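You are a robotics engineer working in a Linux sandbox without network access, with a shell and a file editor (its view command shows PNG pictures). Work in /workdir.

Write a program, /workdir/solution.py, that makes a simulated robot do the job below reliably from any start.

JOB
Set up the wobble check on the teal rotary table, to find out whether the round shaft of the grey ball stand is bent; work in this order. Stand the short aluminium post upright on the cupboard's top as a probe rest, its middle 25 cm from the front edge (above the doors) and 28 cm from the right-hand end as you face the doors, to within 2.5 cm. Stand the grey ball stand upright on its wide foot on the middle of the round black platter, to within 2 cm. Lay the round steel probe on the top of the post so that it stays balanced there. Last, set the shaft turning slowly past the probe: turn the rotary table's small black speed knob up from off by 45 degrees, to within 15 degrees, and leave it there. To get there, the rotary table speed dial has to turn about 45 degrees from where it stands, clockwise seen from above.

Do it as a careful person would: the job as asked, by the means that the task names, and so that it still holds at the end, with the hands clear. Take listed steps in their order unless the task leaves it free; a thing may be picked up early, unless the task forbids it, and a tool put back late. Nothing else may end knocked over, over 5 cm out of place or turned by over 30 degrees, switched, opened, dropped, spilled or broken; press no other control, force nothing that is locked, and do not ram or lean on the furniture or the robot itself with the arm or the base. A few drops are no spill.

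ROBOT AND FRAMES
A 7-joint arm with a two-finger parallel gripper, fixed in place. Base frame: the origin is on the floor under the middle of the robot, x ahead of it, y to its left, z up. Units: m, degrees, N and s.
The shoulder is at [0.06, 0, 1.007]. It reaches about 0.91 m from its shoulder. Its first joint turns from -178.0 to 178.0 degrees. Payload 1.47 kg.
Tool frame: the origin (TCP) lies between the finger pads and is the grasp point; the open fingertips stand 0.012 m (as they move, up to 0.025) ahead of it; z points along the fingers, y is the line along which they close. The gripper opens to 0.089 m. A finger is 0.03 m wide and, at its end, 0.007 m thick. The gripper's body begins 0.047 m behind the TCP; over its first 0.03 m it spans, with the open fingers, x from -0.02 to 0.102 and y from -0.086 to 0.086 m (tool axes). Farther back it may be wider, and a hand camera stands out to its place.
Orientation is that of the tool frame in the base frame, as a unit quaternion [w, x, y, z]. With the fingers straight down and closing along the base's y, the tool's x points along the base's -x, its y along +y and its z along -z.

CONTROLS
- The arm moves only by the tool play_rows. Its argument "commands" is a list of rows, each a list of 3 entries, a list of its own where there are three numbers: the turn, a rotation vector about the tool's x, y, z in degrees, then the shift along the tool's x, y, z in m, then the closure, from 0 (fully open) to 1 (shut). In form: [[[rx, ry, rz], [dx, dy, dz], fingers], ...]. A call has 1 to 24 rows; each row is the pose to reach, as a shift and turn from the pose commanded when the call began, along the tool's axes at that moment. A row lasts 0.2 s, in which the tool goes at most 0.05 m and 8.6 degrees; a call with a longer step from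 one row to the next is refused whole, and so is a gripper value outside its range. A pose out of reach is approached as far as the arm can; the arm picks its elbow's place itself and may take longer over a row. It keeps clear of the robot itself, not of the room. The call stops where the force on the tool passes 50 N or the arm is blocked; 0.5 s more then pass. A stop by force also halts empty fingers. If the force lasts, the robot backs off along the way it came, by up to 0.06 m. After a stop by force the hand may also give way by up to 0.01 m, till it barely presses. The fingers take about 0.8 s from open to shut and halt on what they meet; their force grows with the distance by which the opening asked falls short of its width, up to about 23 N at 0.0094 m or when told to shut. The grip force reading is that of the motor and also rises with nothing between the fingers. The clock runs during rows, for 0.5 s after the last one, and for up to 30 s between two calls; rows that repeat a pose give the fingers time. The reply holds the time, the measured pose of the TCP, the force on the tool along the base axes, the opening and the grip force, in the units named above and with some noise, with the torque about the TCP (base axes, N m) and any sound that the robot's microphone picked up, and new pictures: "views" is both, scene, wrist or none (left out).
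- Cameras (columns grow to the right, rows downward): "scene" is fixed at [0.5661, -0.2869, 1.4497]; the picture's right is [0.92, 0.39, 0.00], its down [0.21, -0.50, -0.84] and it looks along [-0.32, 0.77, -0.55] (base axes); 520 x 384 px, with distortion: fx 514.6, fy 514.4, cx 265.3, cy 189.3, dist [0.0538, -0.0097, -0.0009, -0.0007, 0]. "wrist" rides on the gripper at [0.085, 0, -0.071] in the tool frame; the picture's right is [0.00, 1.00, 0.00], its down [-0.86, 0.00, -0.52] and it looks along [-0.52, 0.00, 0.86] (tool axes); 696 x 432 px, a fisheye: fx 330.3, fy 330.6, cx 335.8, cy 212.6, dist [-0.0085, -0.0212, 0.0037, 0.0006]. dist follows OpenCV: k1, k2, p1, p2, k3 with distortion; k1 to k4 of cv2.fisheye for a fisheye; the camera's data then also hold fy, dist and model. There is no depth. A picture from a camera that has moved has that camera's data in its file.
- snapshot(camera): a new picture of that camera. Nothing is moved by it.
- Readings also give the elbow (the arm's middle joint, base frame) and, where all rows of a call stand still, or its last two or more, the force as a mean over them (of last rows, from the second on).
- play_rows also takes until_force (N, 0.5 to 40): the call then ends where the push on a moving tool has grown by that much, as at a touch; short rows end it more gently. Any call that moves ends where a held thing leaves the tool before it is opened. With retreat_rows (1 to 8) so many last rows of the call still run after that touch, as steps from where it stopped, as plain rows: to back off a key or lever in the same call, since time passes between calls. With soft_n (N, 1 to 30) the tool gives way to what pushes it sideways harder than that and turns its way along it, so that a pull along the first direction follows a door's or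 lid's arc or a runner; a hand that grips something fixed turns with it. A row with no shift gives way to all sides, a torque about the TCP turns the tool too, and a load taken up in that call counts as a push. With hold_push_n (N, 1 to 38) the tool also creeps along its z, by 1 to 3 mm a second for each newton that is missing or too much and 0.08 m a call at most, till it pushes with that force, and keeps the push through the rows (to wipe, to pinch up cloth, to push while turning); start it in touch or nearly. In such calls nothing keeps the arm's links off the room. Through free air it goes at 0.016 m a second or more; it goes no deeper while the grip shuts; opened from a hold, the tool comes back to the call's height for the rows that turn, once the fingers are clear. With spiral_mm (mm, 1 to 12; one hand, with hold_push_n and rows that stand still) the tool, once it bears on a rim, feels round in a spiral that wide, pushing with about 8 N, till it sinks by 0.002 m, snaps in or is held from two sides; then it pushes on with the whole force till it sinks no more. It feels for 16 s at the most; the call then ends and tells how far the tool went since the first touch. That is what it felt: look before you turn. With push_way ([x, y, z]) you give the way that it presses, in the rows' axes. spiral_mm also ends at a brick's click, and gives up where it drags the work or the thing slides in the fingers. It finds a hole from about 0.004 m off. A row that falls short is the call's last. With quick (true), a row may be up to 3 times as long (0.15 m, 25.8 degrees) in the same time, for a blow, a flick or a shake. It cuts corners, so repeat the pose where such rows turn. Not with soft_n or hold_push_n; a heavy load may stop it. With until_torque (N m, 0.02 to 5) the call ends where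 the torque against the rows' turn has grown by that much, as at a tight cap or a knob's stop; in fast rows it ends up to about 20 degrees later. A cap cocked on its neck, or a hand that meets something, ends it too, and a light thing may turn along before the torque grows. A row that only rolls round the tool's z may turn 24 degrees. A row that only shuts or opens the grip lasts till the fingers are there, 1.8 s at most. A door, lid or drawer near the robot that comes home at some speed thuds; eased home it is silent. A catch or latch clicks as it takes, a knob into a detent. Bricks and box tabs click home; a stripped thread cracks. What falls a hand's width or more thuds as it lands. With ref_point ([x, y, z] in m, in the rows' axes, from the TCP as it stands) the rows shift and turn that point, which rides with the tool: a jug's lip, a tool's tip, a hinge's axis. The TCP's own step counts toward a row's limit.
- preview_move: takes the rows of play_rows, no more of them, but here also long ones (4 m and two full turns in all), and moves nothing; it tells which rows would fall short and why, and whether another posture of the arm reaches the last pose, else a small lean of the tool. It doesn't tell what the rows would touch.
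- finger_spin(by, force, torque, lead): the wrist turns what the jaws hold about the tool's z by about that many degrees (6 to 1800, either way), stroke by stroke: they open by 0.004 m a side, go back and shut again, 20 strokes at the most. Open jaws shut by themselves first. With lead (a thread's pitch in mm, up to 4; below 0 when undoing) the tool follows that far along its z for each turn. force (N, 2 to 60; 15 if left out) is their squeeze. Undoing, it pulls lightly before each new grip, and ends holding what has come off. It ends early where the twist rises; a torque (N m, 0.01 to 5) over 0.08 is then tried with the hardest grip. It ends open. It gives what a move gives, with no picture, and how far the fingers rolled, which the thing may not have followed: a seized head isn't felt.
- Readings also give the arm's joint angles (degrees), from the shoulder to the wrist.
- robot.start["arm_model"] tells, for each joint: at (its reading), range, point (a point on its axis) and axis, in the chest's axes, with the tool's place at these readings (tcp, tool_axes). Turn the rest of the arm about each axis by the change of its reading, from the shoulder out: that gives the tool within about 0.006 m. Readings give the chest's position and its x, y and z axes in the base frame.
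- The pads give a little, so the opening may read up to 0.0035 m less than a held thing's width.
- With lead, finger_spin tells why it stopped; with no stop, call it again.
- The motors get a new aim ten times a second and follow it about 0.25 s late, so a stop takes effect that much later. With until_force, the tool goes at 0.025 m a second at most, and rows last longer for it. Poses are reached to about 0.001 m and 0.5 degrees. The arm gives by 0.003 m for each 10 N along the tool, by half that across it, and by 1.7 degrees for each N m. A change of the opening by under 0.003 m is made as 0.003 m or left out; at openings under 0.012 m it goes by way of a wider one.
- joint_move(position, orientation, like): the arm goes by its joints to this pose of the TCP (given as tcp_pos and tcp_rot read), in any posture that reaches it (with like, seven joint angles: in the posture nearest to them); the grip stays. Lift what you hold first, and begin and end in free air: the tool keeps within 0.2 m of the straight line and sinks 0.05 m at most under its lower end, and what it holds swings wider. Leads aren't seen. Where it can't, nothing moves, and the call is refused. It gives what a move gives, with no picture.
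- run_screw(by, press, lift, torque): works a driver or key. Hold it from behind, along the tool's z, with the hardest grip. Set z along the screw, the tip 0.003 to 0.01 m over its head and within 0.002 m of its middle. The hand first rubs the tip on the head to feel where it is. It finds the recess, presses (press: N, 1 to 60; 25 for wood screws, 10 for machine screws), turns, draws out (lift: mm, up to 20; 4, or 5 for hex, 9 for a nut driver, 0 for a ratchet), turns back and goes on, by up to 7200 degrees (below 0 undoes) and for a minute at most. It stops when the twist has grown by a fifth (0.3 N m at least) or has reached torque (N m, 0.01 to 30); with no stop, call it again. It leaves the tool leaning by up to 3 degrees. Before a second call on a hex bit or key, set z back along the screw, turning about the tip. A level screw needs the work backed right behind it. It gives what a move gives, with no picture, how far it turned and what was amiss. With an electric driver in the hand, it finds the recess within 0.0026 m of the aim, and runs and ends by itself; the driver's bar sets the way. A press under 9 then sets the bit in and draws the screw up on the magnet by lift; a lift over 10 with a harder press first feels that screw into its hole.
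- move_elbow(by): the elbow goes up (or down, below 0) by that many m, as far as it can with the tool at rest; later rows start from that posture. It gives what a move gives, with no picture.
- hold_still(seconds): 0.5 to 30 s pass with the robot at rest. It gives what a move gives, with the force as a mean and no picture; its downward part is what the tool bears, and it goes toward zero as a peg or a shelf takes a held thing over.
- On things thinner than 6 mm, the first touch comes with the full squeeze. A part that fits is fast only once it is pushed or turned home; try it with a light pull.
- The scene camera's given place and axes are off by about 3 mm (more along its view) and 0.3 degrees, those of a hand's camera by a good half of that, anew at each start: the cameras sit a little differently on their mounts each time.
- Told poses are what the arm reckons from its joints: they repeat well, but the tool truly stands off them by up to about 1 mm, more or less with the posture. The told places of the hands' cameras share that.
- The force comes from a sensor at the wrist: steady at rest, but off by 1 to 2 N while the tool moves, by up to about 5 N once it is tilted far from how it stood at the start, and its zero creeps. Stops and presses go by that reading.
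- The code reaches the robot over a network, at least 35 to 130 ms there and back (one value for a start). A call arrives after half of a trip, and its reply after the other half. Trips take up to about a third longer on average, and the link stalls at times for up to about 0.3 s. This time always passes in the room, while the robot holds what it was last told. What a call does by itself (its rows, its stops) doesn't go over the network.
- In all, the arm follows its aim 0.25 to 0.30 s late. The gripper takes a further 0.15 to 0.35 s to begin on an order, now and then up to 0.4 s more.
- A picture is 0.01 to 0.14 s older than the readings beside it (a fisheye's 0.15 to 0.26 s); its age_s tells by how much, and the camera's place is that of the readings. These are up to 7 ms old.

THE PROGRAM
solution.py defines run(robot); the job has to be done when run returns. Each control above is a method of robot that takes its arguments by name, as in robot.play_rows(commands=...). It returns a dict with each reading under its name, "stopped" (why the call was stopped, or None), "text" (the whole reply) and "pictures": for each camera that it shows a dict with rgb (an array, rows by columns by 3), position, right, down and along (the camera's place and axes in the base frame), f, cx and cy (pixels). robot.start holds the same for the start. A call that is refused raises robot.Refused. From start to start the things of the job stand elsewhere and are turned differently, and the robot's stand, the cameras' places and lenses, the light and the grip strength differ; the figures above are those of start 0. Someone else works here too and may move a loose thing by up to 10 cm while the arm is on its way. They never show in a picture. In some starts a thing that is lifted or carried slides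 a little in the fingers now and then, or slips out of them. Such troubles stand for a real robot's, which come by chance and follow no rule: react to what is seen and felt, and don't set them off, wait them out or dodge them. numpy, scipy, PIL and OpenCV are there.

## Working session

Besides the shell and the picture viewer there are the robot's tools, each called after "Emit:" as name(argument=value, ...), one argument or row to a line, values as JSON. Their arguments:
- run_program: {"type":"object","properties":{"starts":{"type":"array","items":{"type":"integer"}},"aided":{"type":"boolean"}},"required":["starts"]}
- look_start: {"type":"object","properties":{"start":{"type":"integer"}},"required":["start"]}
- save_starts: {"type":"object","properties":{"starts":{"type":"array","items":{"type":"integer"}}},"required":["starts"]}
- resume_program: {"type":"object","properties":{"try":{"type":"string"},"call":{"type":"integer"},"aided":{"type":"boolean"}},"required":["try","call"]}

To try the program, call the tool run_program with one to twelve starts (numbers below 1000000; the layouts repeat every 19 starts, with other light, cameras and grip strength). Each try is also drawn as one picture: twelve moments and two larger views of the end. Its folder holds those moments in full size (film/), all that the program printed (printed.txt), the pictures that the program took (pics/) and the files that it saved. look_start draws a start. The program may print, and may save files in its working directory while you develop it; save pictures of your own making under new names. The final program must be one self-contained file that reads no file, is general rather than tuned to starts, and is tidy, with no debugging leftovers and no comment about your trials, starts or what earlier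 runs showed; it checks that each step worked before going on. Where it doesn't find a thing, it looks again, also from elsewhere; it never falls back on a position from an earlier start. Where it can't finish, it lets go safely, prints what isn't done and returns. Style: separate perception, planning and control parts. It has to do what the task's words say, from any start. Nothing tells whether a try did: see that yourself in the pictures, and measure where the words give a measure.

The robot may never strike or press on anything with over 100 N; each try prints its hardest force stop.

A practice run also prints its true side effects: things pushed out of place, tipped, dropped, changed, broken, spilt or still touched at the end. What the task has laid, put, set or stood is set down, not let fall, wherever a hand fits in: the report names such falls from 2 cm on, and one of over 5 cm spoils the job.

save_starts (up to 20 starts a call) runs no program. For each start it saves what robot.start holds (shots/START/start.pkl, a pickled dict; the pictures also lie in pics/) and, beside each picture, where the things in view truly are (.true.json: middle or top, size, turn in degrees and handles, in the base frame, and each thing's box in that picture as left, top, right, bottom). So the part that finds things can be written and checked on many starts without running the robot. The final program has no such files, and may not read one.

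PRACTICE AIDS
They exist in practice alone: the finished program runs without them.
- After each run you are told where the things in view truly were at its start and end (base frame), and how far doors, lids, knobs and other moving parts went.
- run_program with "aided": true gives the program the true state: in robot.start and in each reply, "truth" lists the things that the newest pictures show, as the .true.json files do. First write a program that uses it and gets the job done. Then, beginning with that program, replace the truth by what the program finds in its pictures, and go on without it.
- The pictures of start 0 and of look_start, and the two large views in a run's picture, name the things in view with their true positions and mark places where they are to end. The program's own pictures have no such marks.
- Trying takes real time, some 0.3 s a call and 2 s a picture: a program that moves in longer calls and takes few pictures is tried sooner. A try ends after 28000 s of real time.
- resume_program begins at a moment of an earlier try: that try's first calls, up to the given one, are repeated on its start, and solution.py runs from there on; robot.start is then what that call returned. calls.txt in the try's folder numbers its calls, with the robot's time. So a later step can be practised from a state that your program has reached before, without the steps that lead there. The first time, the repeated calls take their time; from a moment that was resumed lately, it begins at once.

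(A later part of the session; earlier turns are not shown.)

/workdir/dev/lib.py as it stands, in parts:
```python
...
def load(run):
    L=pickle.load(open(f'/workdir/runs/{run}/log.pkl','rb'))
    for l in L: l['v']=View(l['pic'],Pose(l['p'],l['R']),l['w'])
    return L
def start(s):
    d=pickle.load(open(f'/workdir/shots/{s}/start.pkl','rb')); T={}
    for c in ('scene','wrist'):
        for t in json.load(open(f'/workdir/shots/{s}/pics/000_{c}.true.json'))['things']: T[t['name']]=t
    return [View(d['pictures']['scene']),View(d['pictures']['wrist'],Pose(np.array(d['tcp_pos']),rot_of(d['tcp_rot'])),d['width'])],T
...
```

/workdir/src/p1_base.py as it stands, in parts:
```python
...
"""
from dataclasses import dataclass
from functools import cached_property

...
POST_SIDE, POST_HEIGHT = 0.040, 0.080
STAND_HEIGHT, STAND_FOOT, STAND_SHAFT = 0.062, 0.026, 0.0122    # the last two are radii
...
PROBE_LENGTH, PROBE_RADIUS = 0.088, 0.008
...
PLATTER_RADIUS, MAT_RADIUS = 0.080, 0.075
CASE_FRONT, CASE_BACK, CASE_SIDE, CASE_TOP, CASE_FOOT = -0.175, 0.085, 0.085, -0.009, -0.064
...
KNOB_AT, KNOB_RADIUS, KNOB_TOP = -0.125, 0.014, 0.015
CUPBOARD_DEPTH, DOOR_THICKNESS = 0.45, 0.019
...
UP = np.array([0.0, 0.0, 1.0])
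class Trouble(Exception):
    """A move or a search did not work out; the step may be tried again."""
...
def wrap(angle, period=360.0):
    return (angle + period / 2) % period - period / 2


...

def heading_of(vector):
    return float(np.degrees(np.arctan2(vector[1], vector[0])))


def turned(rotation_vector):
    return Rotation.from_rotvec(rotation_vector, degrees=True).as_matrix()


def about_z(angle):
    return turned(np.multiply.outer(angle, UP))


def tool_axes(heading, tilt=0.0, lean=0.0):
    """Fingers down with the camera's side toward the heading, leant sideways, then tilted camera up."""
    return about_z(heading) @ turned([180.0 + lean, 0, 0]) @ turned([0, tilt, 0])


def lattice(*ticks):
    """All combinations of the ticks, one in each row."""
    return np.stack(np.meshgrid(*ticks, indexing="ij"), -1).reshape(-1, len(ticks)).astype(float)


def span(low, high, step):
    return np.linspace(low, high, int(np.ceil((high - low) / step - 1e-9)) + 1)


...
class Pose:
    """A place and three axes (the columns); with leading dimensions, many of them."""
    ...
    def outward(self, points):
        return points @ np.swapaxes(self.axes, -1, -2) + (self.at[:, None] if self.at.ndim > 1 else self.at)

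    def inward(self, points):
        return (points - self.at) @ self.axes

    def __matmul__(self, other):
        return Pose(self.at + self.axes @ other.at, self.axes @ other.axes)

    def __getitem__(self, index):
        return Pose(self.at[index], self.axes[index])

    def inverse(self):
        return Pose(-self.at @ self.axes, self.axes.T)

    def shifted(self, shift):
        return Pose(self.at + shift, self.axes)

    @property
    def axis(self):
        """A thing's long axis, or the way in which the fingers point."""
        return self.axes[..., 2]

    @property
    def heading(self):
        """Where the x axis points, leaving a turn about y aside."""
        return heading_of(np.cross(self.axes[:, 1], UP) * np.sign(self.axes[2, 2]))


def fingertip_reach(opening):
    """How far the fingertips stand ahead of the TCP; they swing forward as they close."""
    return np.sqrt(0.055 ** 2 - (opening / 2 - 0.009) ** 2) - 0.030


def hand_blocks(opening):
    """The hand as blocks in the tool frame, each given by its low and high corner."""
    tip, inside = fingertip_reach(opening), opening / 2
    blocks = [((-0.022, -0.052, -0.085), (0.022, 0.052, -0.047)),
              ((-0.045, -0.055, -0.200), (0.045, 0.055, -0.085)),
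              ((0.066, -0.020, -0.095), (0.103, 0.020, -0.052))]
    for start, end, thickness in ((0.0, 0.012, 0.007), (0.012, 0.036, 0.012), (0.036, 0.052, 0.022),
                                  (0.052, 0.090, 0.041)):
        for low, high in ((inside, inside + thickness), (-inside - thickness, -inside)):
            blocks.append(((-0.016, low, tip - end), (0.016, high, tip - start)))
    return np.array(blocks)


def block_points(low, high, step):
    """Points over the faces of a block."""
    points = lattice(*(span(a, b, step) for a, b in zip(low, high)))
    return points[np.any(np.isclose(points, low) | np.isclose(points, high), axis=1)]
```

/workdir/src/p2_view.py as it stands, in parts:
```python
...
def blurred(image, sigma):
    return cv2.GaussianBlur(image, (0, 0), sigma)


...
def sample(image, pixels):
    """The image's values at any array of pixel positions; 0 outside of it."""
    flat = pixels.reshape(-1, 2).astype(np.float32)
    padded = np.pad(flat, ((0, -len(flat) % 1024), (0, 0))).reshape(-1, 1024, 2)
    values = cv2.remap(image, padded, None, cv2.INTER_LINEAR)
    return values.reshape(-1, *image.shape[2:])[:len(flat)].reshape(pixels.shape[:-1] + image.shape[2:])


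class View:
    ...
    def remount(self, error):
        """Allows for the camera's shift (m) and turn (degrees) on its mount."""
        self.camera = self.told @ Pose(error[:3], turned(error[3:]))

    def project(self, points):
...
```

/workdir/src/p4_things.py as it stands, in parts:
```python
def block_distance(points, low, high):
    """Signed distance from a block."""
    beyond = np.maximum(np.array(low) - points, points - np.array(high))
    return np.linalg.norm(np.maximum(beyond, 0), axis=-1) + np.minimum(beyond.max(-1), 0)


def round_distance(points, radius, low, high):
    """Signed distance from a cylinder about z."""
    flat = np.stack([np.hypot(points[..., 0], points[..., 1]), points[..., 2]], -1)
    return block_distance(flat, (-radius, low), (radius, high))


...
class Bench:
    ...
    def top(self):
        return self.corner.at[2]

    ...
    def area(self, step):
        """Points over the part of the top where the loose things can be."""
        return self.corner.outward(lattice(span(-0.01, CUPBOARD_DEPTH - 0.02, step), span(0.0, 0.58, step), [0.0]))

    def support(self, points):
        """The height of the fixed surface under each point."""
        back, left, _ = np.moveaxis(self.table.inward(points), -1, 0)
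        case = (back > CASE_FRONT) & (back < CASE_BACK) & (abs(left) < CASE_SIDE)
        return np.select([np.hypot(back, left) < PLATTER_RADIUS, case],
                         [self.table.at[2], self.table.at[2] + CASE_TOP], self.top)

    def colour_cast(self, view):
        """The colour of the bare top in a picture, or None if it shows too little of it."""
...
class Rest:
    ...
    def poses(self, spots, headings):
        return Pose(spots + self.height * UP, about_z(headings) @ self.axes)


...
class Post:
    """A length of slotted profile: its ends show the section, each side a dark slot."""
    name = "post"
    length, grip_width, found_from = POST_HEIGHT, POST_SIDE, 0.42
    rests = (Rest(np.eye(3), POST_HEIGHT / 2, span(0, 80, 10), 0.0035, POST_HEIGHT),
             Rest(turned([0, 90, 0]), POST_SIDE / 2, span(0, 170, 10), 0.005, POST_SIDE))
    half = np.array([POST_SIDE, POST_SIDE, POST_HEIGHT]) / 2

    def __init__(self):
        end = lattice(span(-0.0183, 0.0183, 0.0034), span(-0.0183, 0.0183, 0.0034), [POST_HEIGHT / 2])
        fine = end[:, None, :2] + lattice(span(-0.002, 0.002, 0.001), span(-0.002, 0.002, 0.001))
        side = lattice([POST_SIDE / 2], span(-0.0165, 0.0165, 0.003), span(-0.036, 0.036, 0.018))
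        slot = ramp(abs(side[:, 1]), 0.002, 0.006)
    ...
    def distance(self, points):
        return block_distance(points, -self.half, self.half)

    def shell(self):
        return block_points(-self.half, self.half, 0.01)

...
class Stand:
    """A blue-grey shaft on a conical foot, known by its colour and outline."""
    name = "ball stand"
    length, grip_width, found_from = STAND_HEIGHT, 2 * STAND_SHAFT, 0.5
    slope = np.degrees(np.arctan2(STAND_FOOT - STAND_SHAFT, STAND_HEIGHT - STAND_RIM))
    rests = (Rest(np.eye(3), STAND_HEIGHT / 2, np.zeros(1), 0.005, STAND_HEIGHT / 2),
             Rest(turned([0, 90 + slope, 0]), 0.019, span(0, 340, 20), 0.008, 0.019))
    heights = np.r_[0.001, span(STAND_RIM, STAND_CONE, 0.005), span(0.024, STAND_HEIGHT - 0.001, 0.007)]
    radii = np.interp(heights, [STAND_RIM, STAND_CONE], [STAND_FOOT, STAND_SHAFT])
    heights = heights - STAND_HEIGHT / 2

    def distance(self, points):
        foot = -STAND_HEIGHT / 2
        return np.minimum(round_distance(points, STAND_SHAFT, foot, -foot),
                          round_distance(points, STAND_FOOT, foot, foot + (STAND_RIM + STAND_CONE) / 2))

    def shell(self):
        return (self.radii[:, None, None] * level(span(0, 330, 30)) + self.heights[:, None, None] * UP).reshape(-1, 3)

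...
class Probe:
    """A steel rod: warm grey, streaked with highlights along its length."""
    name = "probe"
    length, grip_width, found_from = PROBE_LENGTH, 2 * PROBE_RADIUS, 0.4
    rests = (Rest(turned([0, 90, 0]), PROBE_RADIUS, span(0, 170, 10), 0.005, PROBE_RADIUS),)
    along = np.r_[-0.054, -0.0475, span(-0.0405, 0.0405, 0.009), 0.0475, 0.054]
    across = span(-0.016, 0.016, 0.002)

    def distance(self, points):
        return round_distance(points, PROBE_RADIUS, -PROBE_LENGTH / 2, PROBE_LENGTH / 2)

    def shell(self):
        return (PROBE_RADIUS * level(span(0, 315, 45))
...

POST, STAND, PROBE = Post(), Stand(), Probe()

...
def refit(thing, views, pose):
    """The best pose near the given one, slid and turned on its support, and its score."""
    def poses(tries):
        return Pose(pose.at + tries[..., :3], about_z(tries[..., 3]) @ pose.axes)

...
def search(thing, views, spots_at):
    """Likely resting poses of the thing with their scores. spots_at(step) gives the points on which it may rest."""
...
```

```bash
cd /workdir; df -h . | tail -1; python3 - <<'E'
s=open('src/p1_base.py').read()
old=s[s.index("def about_z("):s.index("def lattice(")]
new='''def about_z(angle):
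    return turned(np.multiply.outer(angle, UP))


def tool_axes(heading, tilt=0.0, lean=0.0):
    """Fingers down with the camera's side toward the heading, leant sideways, then tilted camera up."""
    return (about_z(heading) @ turned(np.multiply.outer(180.0 + lean, [1, 0, 0]))
            @ turned(np.multiply.outer(tilt, [0, 1, 0])))


def tool_angles(axes):
    """The heading, tilt and lean that give these tool axes."""
    return np.degrees([np.arctan2(axes[..., 0, 1], -axes[..., 1, 1]), np.arctan2(axes[..., 2, 0], -axes[..., 2, 2]),
                       np.arcsin(np.clip(-axes[..., 2, 1], -1, 1))])


'''
s=s.replace(old,new)
old=s[s.index("def heading_of("):s.index("def turned(")]
new='''def heading_of(vector):
    return np.degrees(np.arctan2(vector[..., 1], vector[..., 0]))


'''
s=s.replace(old,new)
old=s[s.index("    def __matmul__("):s.index("def fingertip_reach(")]
new='''    def __matmul__(self, other):
        return Pose(self.at + (self.axes @ other.at[..., None])[..., 0], self.axes @ other.axes)

    def __getitem__(self, index):
        return Pose(self.at[index], self.axes[index])

    def inverse(self):
        return Pose(-self.at @ self.axes, self.axes.T)

    def raised(self, by):
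        return Pose(self.at + np.multiply.outer(by, UP), self.axes)

    def at_height(self, height):
        return self.raised(height - self.at[2])

    @property
    def axis(self):
        """A thing's long axis, or the way in which the fingers point."""
        return self.axes[..., 2]


def angle_between(first, second):
    """The turn that leads from one pose's axes to the other's."""
    return np.degrees(np.arccos(np.clip(((first.axes * second.axes).sum((-1, -2)) - 1) / 2, -1, 1)))


'''
s=s.replace(old,new)
s=s.replace("((-0.045, -0.055, -0.200), (0.045, 0.055, -0.085)),","((-0.045, -0.055, -0.290), (0.045, 0.055, -0.085)),")
s=s.replace("from functools import cached_property","from functools import cache, cached_property")
s=s.replace("from dataclasses import dataclass","from dataclasses import dataclass, replace")
s+='''@cache
def hand_points(opening):
    """Points over the hand, closest together on the fingers."""
    return np.vstack([block_points(low, high, 0.008 if low[2] > -0.04 else 0.016 if low[2] > -0.1 else 0.03)
                      for low, high in hand_blocks(opening)])


'''
open('src/p1_base.py','w').write(s)

s=open('src/p4_things.py').read()
s=s.replace('''    length, grip_width, found_from = POST_HEIGHT, POST_SIDE, 0.42
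''','''    length, grip_width, found_from, sure_from = POST_HEIGHT, POST_SIDE, 0.42, 0.6
    grip_places, grip_sides = (-0.01, 0.01), span(0, 270, 90)
''')
s=s.replace('''    length, grip_width, found_from = STAND_HEIGHT, 2 * STAND_SHAFT, 0.5
''','''    length, grip_width, found_from, sure_from = STAND_HEIGHT, 2 * STAND_SHAFT, 0.5, 0.8
    grip_places, grip_sides = (0.017,), span(0, 345, 15)
''')
s=s.replace('''    length, grip_width, found_from = PROBE_LENGTH, 2 * PROBE_RADIUS, 0.4
''','''    length, grip_width, found_from, sure_from = PROBE_LENGTH, 2 * PROBE_RADIUS, 0.45, 0.65
    grip_places, grip_sides = span(-0.033, 0.033, 0.011), (-10, 0, 10, 170, 180, 190)
''')
s=s.replace("POST, STAND, PROBE = Post(), Stand(), Probe()","THINGS = POST, STAND, PROBE = Post(), Stand(), Probe()")
s+='''

'''
open('src/p4_things.py','w').write(s)
E
cat > src/p5_world.py <<'E'
# ======================================================================================
# Perception: what is known of the room
# ======================================================================================

def height_range(thing, pose):
    heights = pose.outward(thing.shell())[..., 2]
    return heights.min(-1), heights.max(-1)


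class World:
    """The bench, the loose things as they were last seen, and the room that all of them take up."""
    MAP_STEP, CLUTTER_HEIGHT = 0.004, 0.035

    def __init__(self, bench, mount):
        self.bench, self.mount = bench, mount
        self.poses = {}
        self.false_leads = {thing: [] for thing in THINGS}
        self.clutter = None
        self.knob_angle = 0.0

    def prepared(self, view):
        view.remount(self.mount)
        view.cast = self.bench.colour_cast(view)
        return view

    def spots(self, thing, step):
        """Points on which the thing may rest; for the probe they include the post's top."""
        points = self.bench.area(step)
        points[:, 2] = self.bench.support(points)
        if thing is PROBE and POST in self.poses:
            post = self.poses[POST]
            over = POST.distance(post.inward(points * [1, 1, 0] + post.at * UP)) < 0
            points[over, 2] = height_range(POST, post)[1]
        return points

    def update(self, things, views):
        """Looks for the things where they were last, or else all over the top; returns those not found."""
        known = {thing: self.poses.pop(thing) for thing in things if thing in self.poses}
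        fits = {thing: refit(thing, views, pose) for thing, pose in known.items()}
        self.poses.update({thing: pose for thing, (pose, score) in fits.items() if score >= thing.sure_from})
        if POST in known and PROBE in self.poses and self.lies_on(self.poses[PROBE], known[POST]):
            self.poses[POST] = known[POST]      # its top is hidden, but it holds the probe up
        for thing in things:
            if thing not in self.poses:
                found = search(thing, views, lambda step: self.spots(thing, step))
                found = [(pose, score) for pose, score in found + [fits.get(thing, (None, 0.0))]
                         if score >= thing.found_from and self.is_plausible(thing, pose)]
                if found:
                    self.poses[thing] = max(found, key=lambda fit: fit[1])[0]
        return [thing for thing in things if thing not in self.poses]

    def is_plausible(self, thing, pose):
        overlap = -self.clearance(pose.outward(thing.shell()), height_range(thing, pose)[0], thing).min()
        return overlap < 0.008 and all(np.linalg.norm(pose.at - lead) > 0.012 for lead in self.false_leads[thing])

    def confirm(self, thing, view):
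        """The thing's pose from a close look; raises Trouble if it is no longer where it was seen."""
        before = self.poses.pop(thing)
        pose, score = refit(thing, [view], before)
        if score < thing.found_from or np.linalg.norm(pose.at - before.at) > 0.012:
            self.false_leads[thing].append(before.at)
            raise Trouble(f"the {thing.name} is not where it was seen")
        self.poses[thing] = pose
        return pose

    @staticmethod
    def lies_on(probe, post):
        return abs(probe.at[2] - height_range(POST, post)[1] - PROBE_RADIUS) < 0.004 \
            and np.linalg.norm((probe.at - post.at)[:2]) < POST_SIDE / 2

    def map_clutter(self, views):
        """Notes how far each place on the top is from other things: what is very bright or dark in all pictures."""
        backs, lefts = np.arange(0, CUPBOARD_DEPTH, self.MAP_STEP), np.arange(0, 0.7, self.MAP_STEP)
        points = self.bench.corner.outward(lattice(backs, lefts, [0.015])).reshape(len(backs), len(lefts), 3)
        odd, shown = np.ones(points.shape[:2], bool), np.zeros(points.shape[:2], bool)
        for view in views:
            pixels = view.project(points)
            light, seen = sample(blurred(view.light, 1.5), pixels), sample(view.clear, pixels) > 0.99
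            usual = cv2.medianBlur(np.uint8(40 * np.where(seen, light, np.median(light))), 51) / 40
            odd &= ~seen | (light > usual + 0.25) | (light < usual - 0.6)
            shown |= seen
        odd &= shown & (self.clearance(points, self.bench.top) > 0.02) & (backs[:, None] > 0.02)
        self.clutter = self.MAP_STEP * cv2.distanceTransform(np.uint8(~odd), cv2.DIST_L2, 3)

    def clutter_distance(self, points):
        local = self.bench.corner.inward(points)
        cells = np.clip(local[..., 1::-1] / self.MAP_STEP, 0, np.array(self.clutter.shape[::-1]) - 1)
        return np.maximum(sample(self.clutter, cells), local[..., 2] - self.CLUTTER_HEIGHT)

    def clearance(self, points, floor, without=None):
        """Each point's distance from the wall and from all that is known to stand higher than the floor."""
        table, platter = self.bench.table.inward(points), self.bench.table.at[2]
        solids = [(platter + CASE_TOP, lambda: block_distance(table, (CASE_FRONT, -CASE_SIDE, CASE_FOOT),
                                                              (CASE_BACK, CASE_SIDE, CASE_TOP))),
                  (platter, lambda: round_distance(table, PLATTER_RADIUS, CASE_FOOT, 0.0)),
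                  (platter + KNOB_TOP, lambda: round_distance(table - (KNOB_AT, 0, 0), KNOB_RADIUS, CASE_TOP, KNOB_TOP))]
        solids += [(height_range(thing, pose)[1], lambda thing=thing, pose=pose: thing.distance(pose.inward(points)))
                   for thing, pose in self.poses.items()]if False else []
        distances = [CUPBOARD_DEPTH - 0.02 - self.bench.corner.inward(points)[..., 0]]
        return np.min(distances, axis=0)
E
python3 - <<'E'
s=open('/workdir/src/p5_world.py').read()
old=s[s.index("    def clearance(self, points, floor"):]
new='''    def clearance(self, points, floor, without=None):
        """Each point's distance from the wall and from all that is known to stand higher than the floor."""
        table, above = self.bench.table.inward(points), floor + 0.004 - self.bench.table.at[2]
        distances = [CUPBOARD_DEPTH - 0.02 - self.bench.corner.inward(points)[..., 0]]
        if CASE_TOP > above:
            distances.append(block_distance(table, (CASE_FRONT, -CASE_SIDE, CASE_FOOT),
                                            (CASE_BACK, CASE_SIDE, CASE_TOP)))
        if 0.0 > above:
            distances.append(round_distance(table, PLATTER_RADIUS, CASE_FOOT, 0.0))
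        if KNOB_TOP > above and without is not KNOB:
            distances.append(round_distance(table - (KNOB_AT, 0, 0), KNOB_RADIUS, CASE_TOP, KNOB_TOP))
        distances += [thing.distance(pose.inward(points)) for thing, pose in self.poses.items()
                      if thing is not without and height_range(thing, pose)[1] > floor + 0.004]
        return np.min(distances, axis=0)


'''
s=s.replace(old,new).replace('''def height_range(''','''KNOB = "speed knob"


def height_range(''',1)
open('/workdir/src/p5_world.py','w').write(s)
E
cat > dev/ik.py <<'E'
from lib import *
d=pickle.load(open('/workdir/shots/0/start.pkl','rb')); M=d['arm_model']
AX,PT,AT=np.array(M['axis']),np.array(M['point'])+[0,0,1.007],np.array(M['at']); RG=np.array(M['range'])
def fk(q):
    R,p=np.eye(3),np.zeros(3); ax,pt=[],[]
    for a,o,dq in zip(AX,PT,q-AT):
        ax.append(R@a); pt.append(R@o+p); r=turned(a*dq); p=p+R@(o-r@o); R=R@r
    return Pose(R@(np.array(M['tcp'])+[0,0,1.007])+p,R@np.array(M['tool_axes']).T),np.array(ax),np.array(pt)
def ik(T,q):
    q=np.array(q,float)
    for _ in range(60):
        P,ax,pt=fk(q); e=np.r_[T.at-P.at,0.2*Rotation.from_matrix(T.axes@P.axes.T).as_rotvec()]
        if np.linalg.norm(e)<3e-4: return q
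        J=np.r_[np.cross(ax,P.at-pt).T,0.2*ax.T]
        dq=np.degrees(J.T@np.linalg.solve(J@J.T+1e-4*np.eye(6),e)); q=np.clip(q+dq*min(1,15/abs(dq).max()),RG[:,0],RG[:,1])
if __name__=='__main__':
  np.set_printoptions(precision=0,suppress=True,linewidth=150)
  print(tool_angles(tool_axes(np.array([20.,-150]),np.array([40.,-30]),np.array([5.,-8]))))
  for at in ([0.36,0.33,0.85],[0.5,0.42,0.85],[0.58,0.5,0.85],[0.525,0.22,0.93]):
    for tilt in (55,-42):
      print(at,tilt)
      for h in range(-180,180,30):
        T=Pose(np.array(at),tool_axes(h,tilt)); A=T.at-0.247*T.axis-[0.06,0,1.007]; th=heading_of(A)
        q=ik(Pose(T.at+[0,0,0.1],tool_axes(h,0)),[th,0,0,85,0,90,wrap(th-h)])
        for k in (0.33,0.66,1):
            if q is not None: q=ik(Pose(T.at+[0,0,0.1*(1-k)],tool_axes(h,tilt*k)),q)
        print('   h',h,'r %.2f'%np.linalg.norm(A),'wrist %.0f'%wrap(th-h),q)
E
cd dev; python3 ik.py
```

```text
/dev/vda        252G  1.7G   80G   3% /
[[  20. -150.]
 [  40.  -30.]
 [   5.   -8.]]
[0.36, 0.33, 0.85] 55
   h -180 r 0.60 wrist -147 [  30.   41.    3.   87.   25.  101. -153.]
   h -150 r 0.64 wrist -168 [  41.   51.    2.   69.   10.  115. -168.]
   h -120 r 0.65 wrist 172 [ 53.  52.  -1.  67.  -7. 116. 172.]
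   h -90 r 0.61 wrist 151 [ 64.  43.  -3.  83. -23. 104. 155.]
   h -60 r 0.54 wrist 129 [ 72.  30.  -4. 106. -39.  86. 146.]
   h -30 r 0.45 wrist 104 [ 74.  16.  -3. 128. -60.  67. 141.]
   h 0 r 0.34 wrist 74 [ 61.   4.   4. 146. -91.  48. 142.]
   h 30 r 0.26 wrist 31 [  28.   -3.   24.  151. -140.   27.  157.]
   h 60 r 0.25 wrist -22 [  96.   -4.  -51.  151.  153.   24. -167.]
   h 90 r 0.33 wrist -67 [  39.    2.   -6.  148.   98.   44. -143.]
   h 120 r 0.43 wrist -99 [  23.   14.    2.  132.   65.   64. -141.]
   h 150 r 0.53 wrist -124 [  23.   28.    4.  110.   42.   82. -144.]
[0.36, 0.33, 0.85] -42
   h -180 r 0.36 wrist -112 [ 56.   1.   2. 145. -77.  36. -56.]
   h -150 r 0.29 wrist -152 [  28.   -1.   16.  146. -120.   11.  -48.]
   h -120 r 0.29 wrist 161 [ 81.  -1. -29. 144. 133.   7.  40.]
   h -90 r 0.34 wrist 119 [ 43.  -0.  -3. 146.  83.  31.  57.]
   h -60 r 0.43 wrist 86 [ 29.   9.   2. 134.  56.  53.  50.]
   h -30 r 0.51 wrist 59 [ 28.  20.   3. 116.  37.  72.  40.]
   h 0 r 0.57 wrist 35 [33. 30.  2. 98. 22. 87. 28.]
   h 30 r 0.61 wrist 13 [42. 37.  1. 86.  8. 98. 11.]
   h 60 r 0.61 wrist -9 [52. 38. -1. 85. -6. 99. -8.]
   h 90 r 0.58 wrist -31 [ 61.  32.  -2.  96. -19.  90. -25.]
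   h 120 r 0.52 wrist -55 [ 67.  22.  -3. 113. -34.  75. -38.]
   h 150 r 0.44 wrist -81 [ 68.  11.  -3. 131. -52.  57. -48.]
[0.5, 0.42, 0.85] 55
   h -180 r 0.77 wrist -147 None
   h -150 r 0.81 wrist -170 None
   h -120 r 0.80 wrist 168 None
   h -90 r 0.76 wrist 145 None
   h -60 r 0.69 wrist 120 [ 71.  60. -20.  58. -30.  92. 124.]
   h -30 r 0.58 wrist 93 [ 83.  41. -28.  97. -46.  56. 121.]
   h 0 r 0.48 wrist 60 [ 92.  33. -44. 116. -76.  23. 127.]
   h 30 r 0.41 wrist 20 [100.  50. -63. 132. -21. -34.  62.]
   h 60 r 0.42 wrist -24 [-17.  55.  69. 131.  27. -33. -75.]
   h 90 r 0.49 wrist -64 [  -3.   33.   42.  115.   72.   26. -126.]
   h 120 r 0.59 wrist -96 [   6.   42.   27.   95.   44.   59. -121.]
   h 150 r 0.69 wrist -123 [  18.   63.   19.   53.   29.   96. -124.]
[0.5, 0.42, 0.85] -42
   h -180 r 0.50 wrist -123 [ 79.  28. -33. 116. -54.  22. -79.]
   h -150 r 0.45 wrist -161 [  81.   29.  -42.  127.  -30.  -12. -129.]
   h -120 r 0.45 wrist 158 [  3.  30.  46. 126.  36. -11. 119.]
   h -90 r 0.51 wrist 120 [  9.  28.  32. 115.  53.  25.  78.]
   h -60 r 0.59 wrist 88 [13. 37. 22. 96. 36. 55. 68.]
   h -30 r 0.67 wrist 60 [21. 53. 16. 65. 24. 85. 56.]
   h 0 r 0.74 wrist 35 None
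   h 30 r 0.77 wrist 11 None
   h 60 r 0.77 wrist -13 None
   h 90 r 0.73 wrist -37 None
   h 120 r 0.67 wrist -62 [ 67.  51. -16.  69. -25.  82. -57.]
   h 150 r 0.58 wrist -91 [ 75.  36. -23.  98. -38.  52. -69.]
[0.58, 0.5, 0.85] 55
   h -180 r 0.88 wrist -145 None
   h -150 r 0.92 wrist -169 None
   h -120 r 0.92 wrist 167 None
   h -90 r 0.87 wrist 143 None
   h -60 r 0.79 wrist 118 None
   h -30 r 0.69 wrist 90 None
   h 0 r 0.59 wrist 58 None
   h 30 r 0.53 wrist 19 None
   h 60 r 0.53 wrist -22 None
   h 90 r 0.60 wrist -60 None
   h 120 r 0.70 wrist -92 None
   h 150 r 0.80 wrist -120 None
[0.58, 0.5, 0.85] -42
   h -180 r 0.61 wrist -125 None
   h -150 r 0.56 wrist -162 None
   h -120 r 0.57 wrist 159 None
   h -90 r 0.62 wrist 123 None
   h -60 r 0.70 wrist 91 None
   h -30 r 0.78 wrist 62 None
   h 0 r 0.85 wrist 36 None
   h 30 r 0.88 wrist 11 None
   h 60 r 0.88 wrist -13 None
   h 90 r 0.84 wrist -38 None
   h 120 r 0.78 wrist -64 None
   h 150 r 0.69 wrist -93 None
[0.525, 0.22, 0.93] 55
   h -180 r 0.71 wrist -162 None
   h -150 r 0.72 wrist 177 None
   h -120 r 0.69 wrist 155 None
   h -90 r 0.63 wrist 132 [ 49.  40.  -8.  77. -34. 102. 135.]
   h -60 r 0.54 wrist 107 [ 54.  21.  -9. 107. -51.  78. 128.]
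   h -30 r 0.44 wrist 78 [ 47.   6.  -5. 129. -73.  54. 124.]
   h 0 r 0.35 wrist 40 [  24.   -3.    4.  139. -107.   24.  126.]
   h 30 r 0.32 wrist -8 [ 79.   8. -64. 153. -29. -35.  22.]
   h 60 r 0.37 wrist -53 [  17.   -2.   -1.  138.   94.   34. -123.]
   h 90 r 0.47 wrist -88 [  -1.   10.    7.  123.   65.   62. -125.]
   h 120 r 0.57 wrist -115 [  -3.   27.    9.   98.   45.   85. -130.]
   h 150 r 0.65 wrist -139 [   5.   46.    7.   66.   30.  111. -138.]
[0.525, 0.22, 0.93] -42
   h -180 r 0.39 wrist -144 [ 25.  -3.   1. 138. -72.  18. -90.]
   h -150 r 0.37 wrist 173 None
   h -120 r 0.40 wrist 131 [ 19.  -2.   2. 136.  68.  27.  83.]
   h -90 r 0.48 wrist 97 [  5.   7.   6. 122.  52.  55.  68.]
   h -60 r 0.56 wrist 68 [  3.  21.   7. 102.  37.  77.  55.]
   h -30 r 0.63 wrist 43 [ 8. 36.  6. 78. 25. 99. 41.]
   h 0 r 0.68 wrist 19 [ 17.  50.   3.  52.  12. 118.  22.]
   h 30 r 0.69 wrist -4 [ 27.  57.  -1.  40.  -2. 126.  -4.]
   h 60 r 0.67 wrist -26 [ 37.  45.  -4.  60. -16. 112. -28.]
   h 90 r 0.61 wrist -50 [ 45.  31.  -6.  85. -28.  92. -45.]
   h 120 r 0.54 wrist -76 [ 48.  16.  -7. 109. -42.  71. -59.]
   h 150 r 0.45 wrist -107 [ 43.   4.  -5. 128. -57.  47. -72.]
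```

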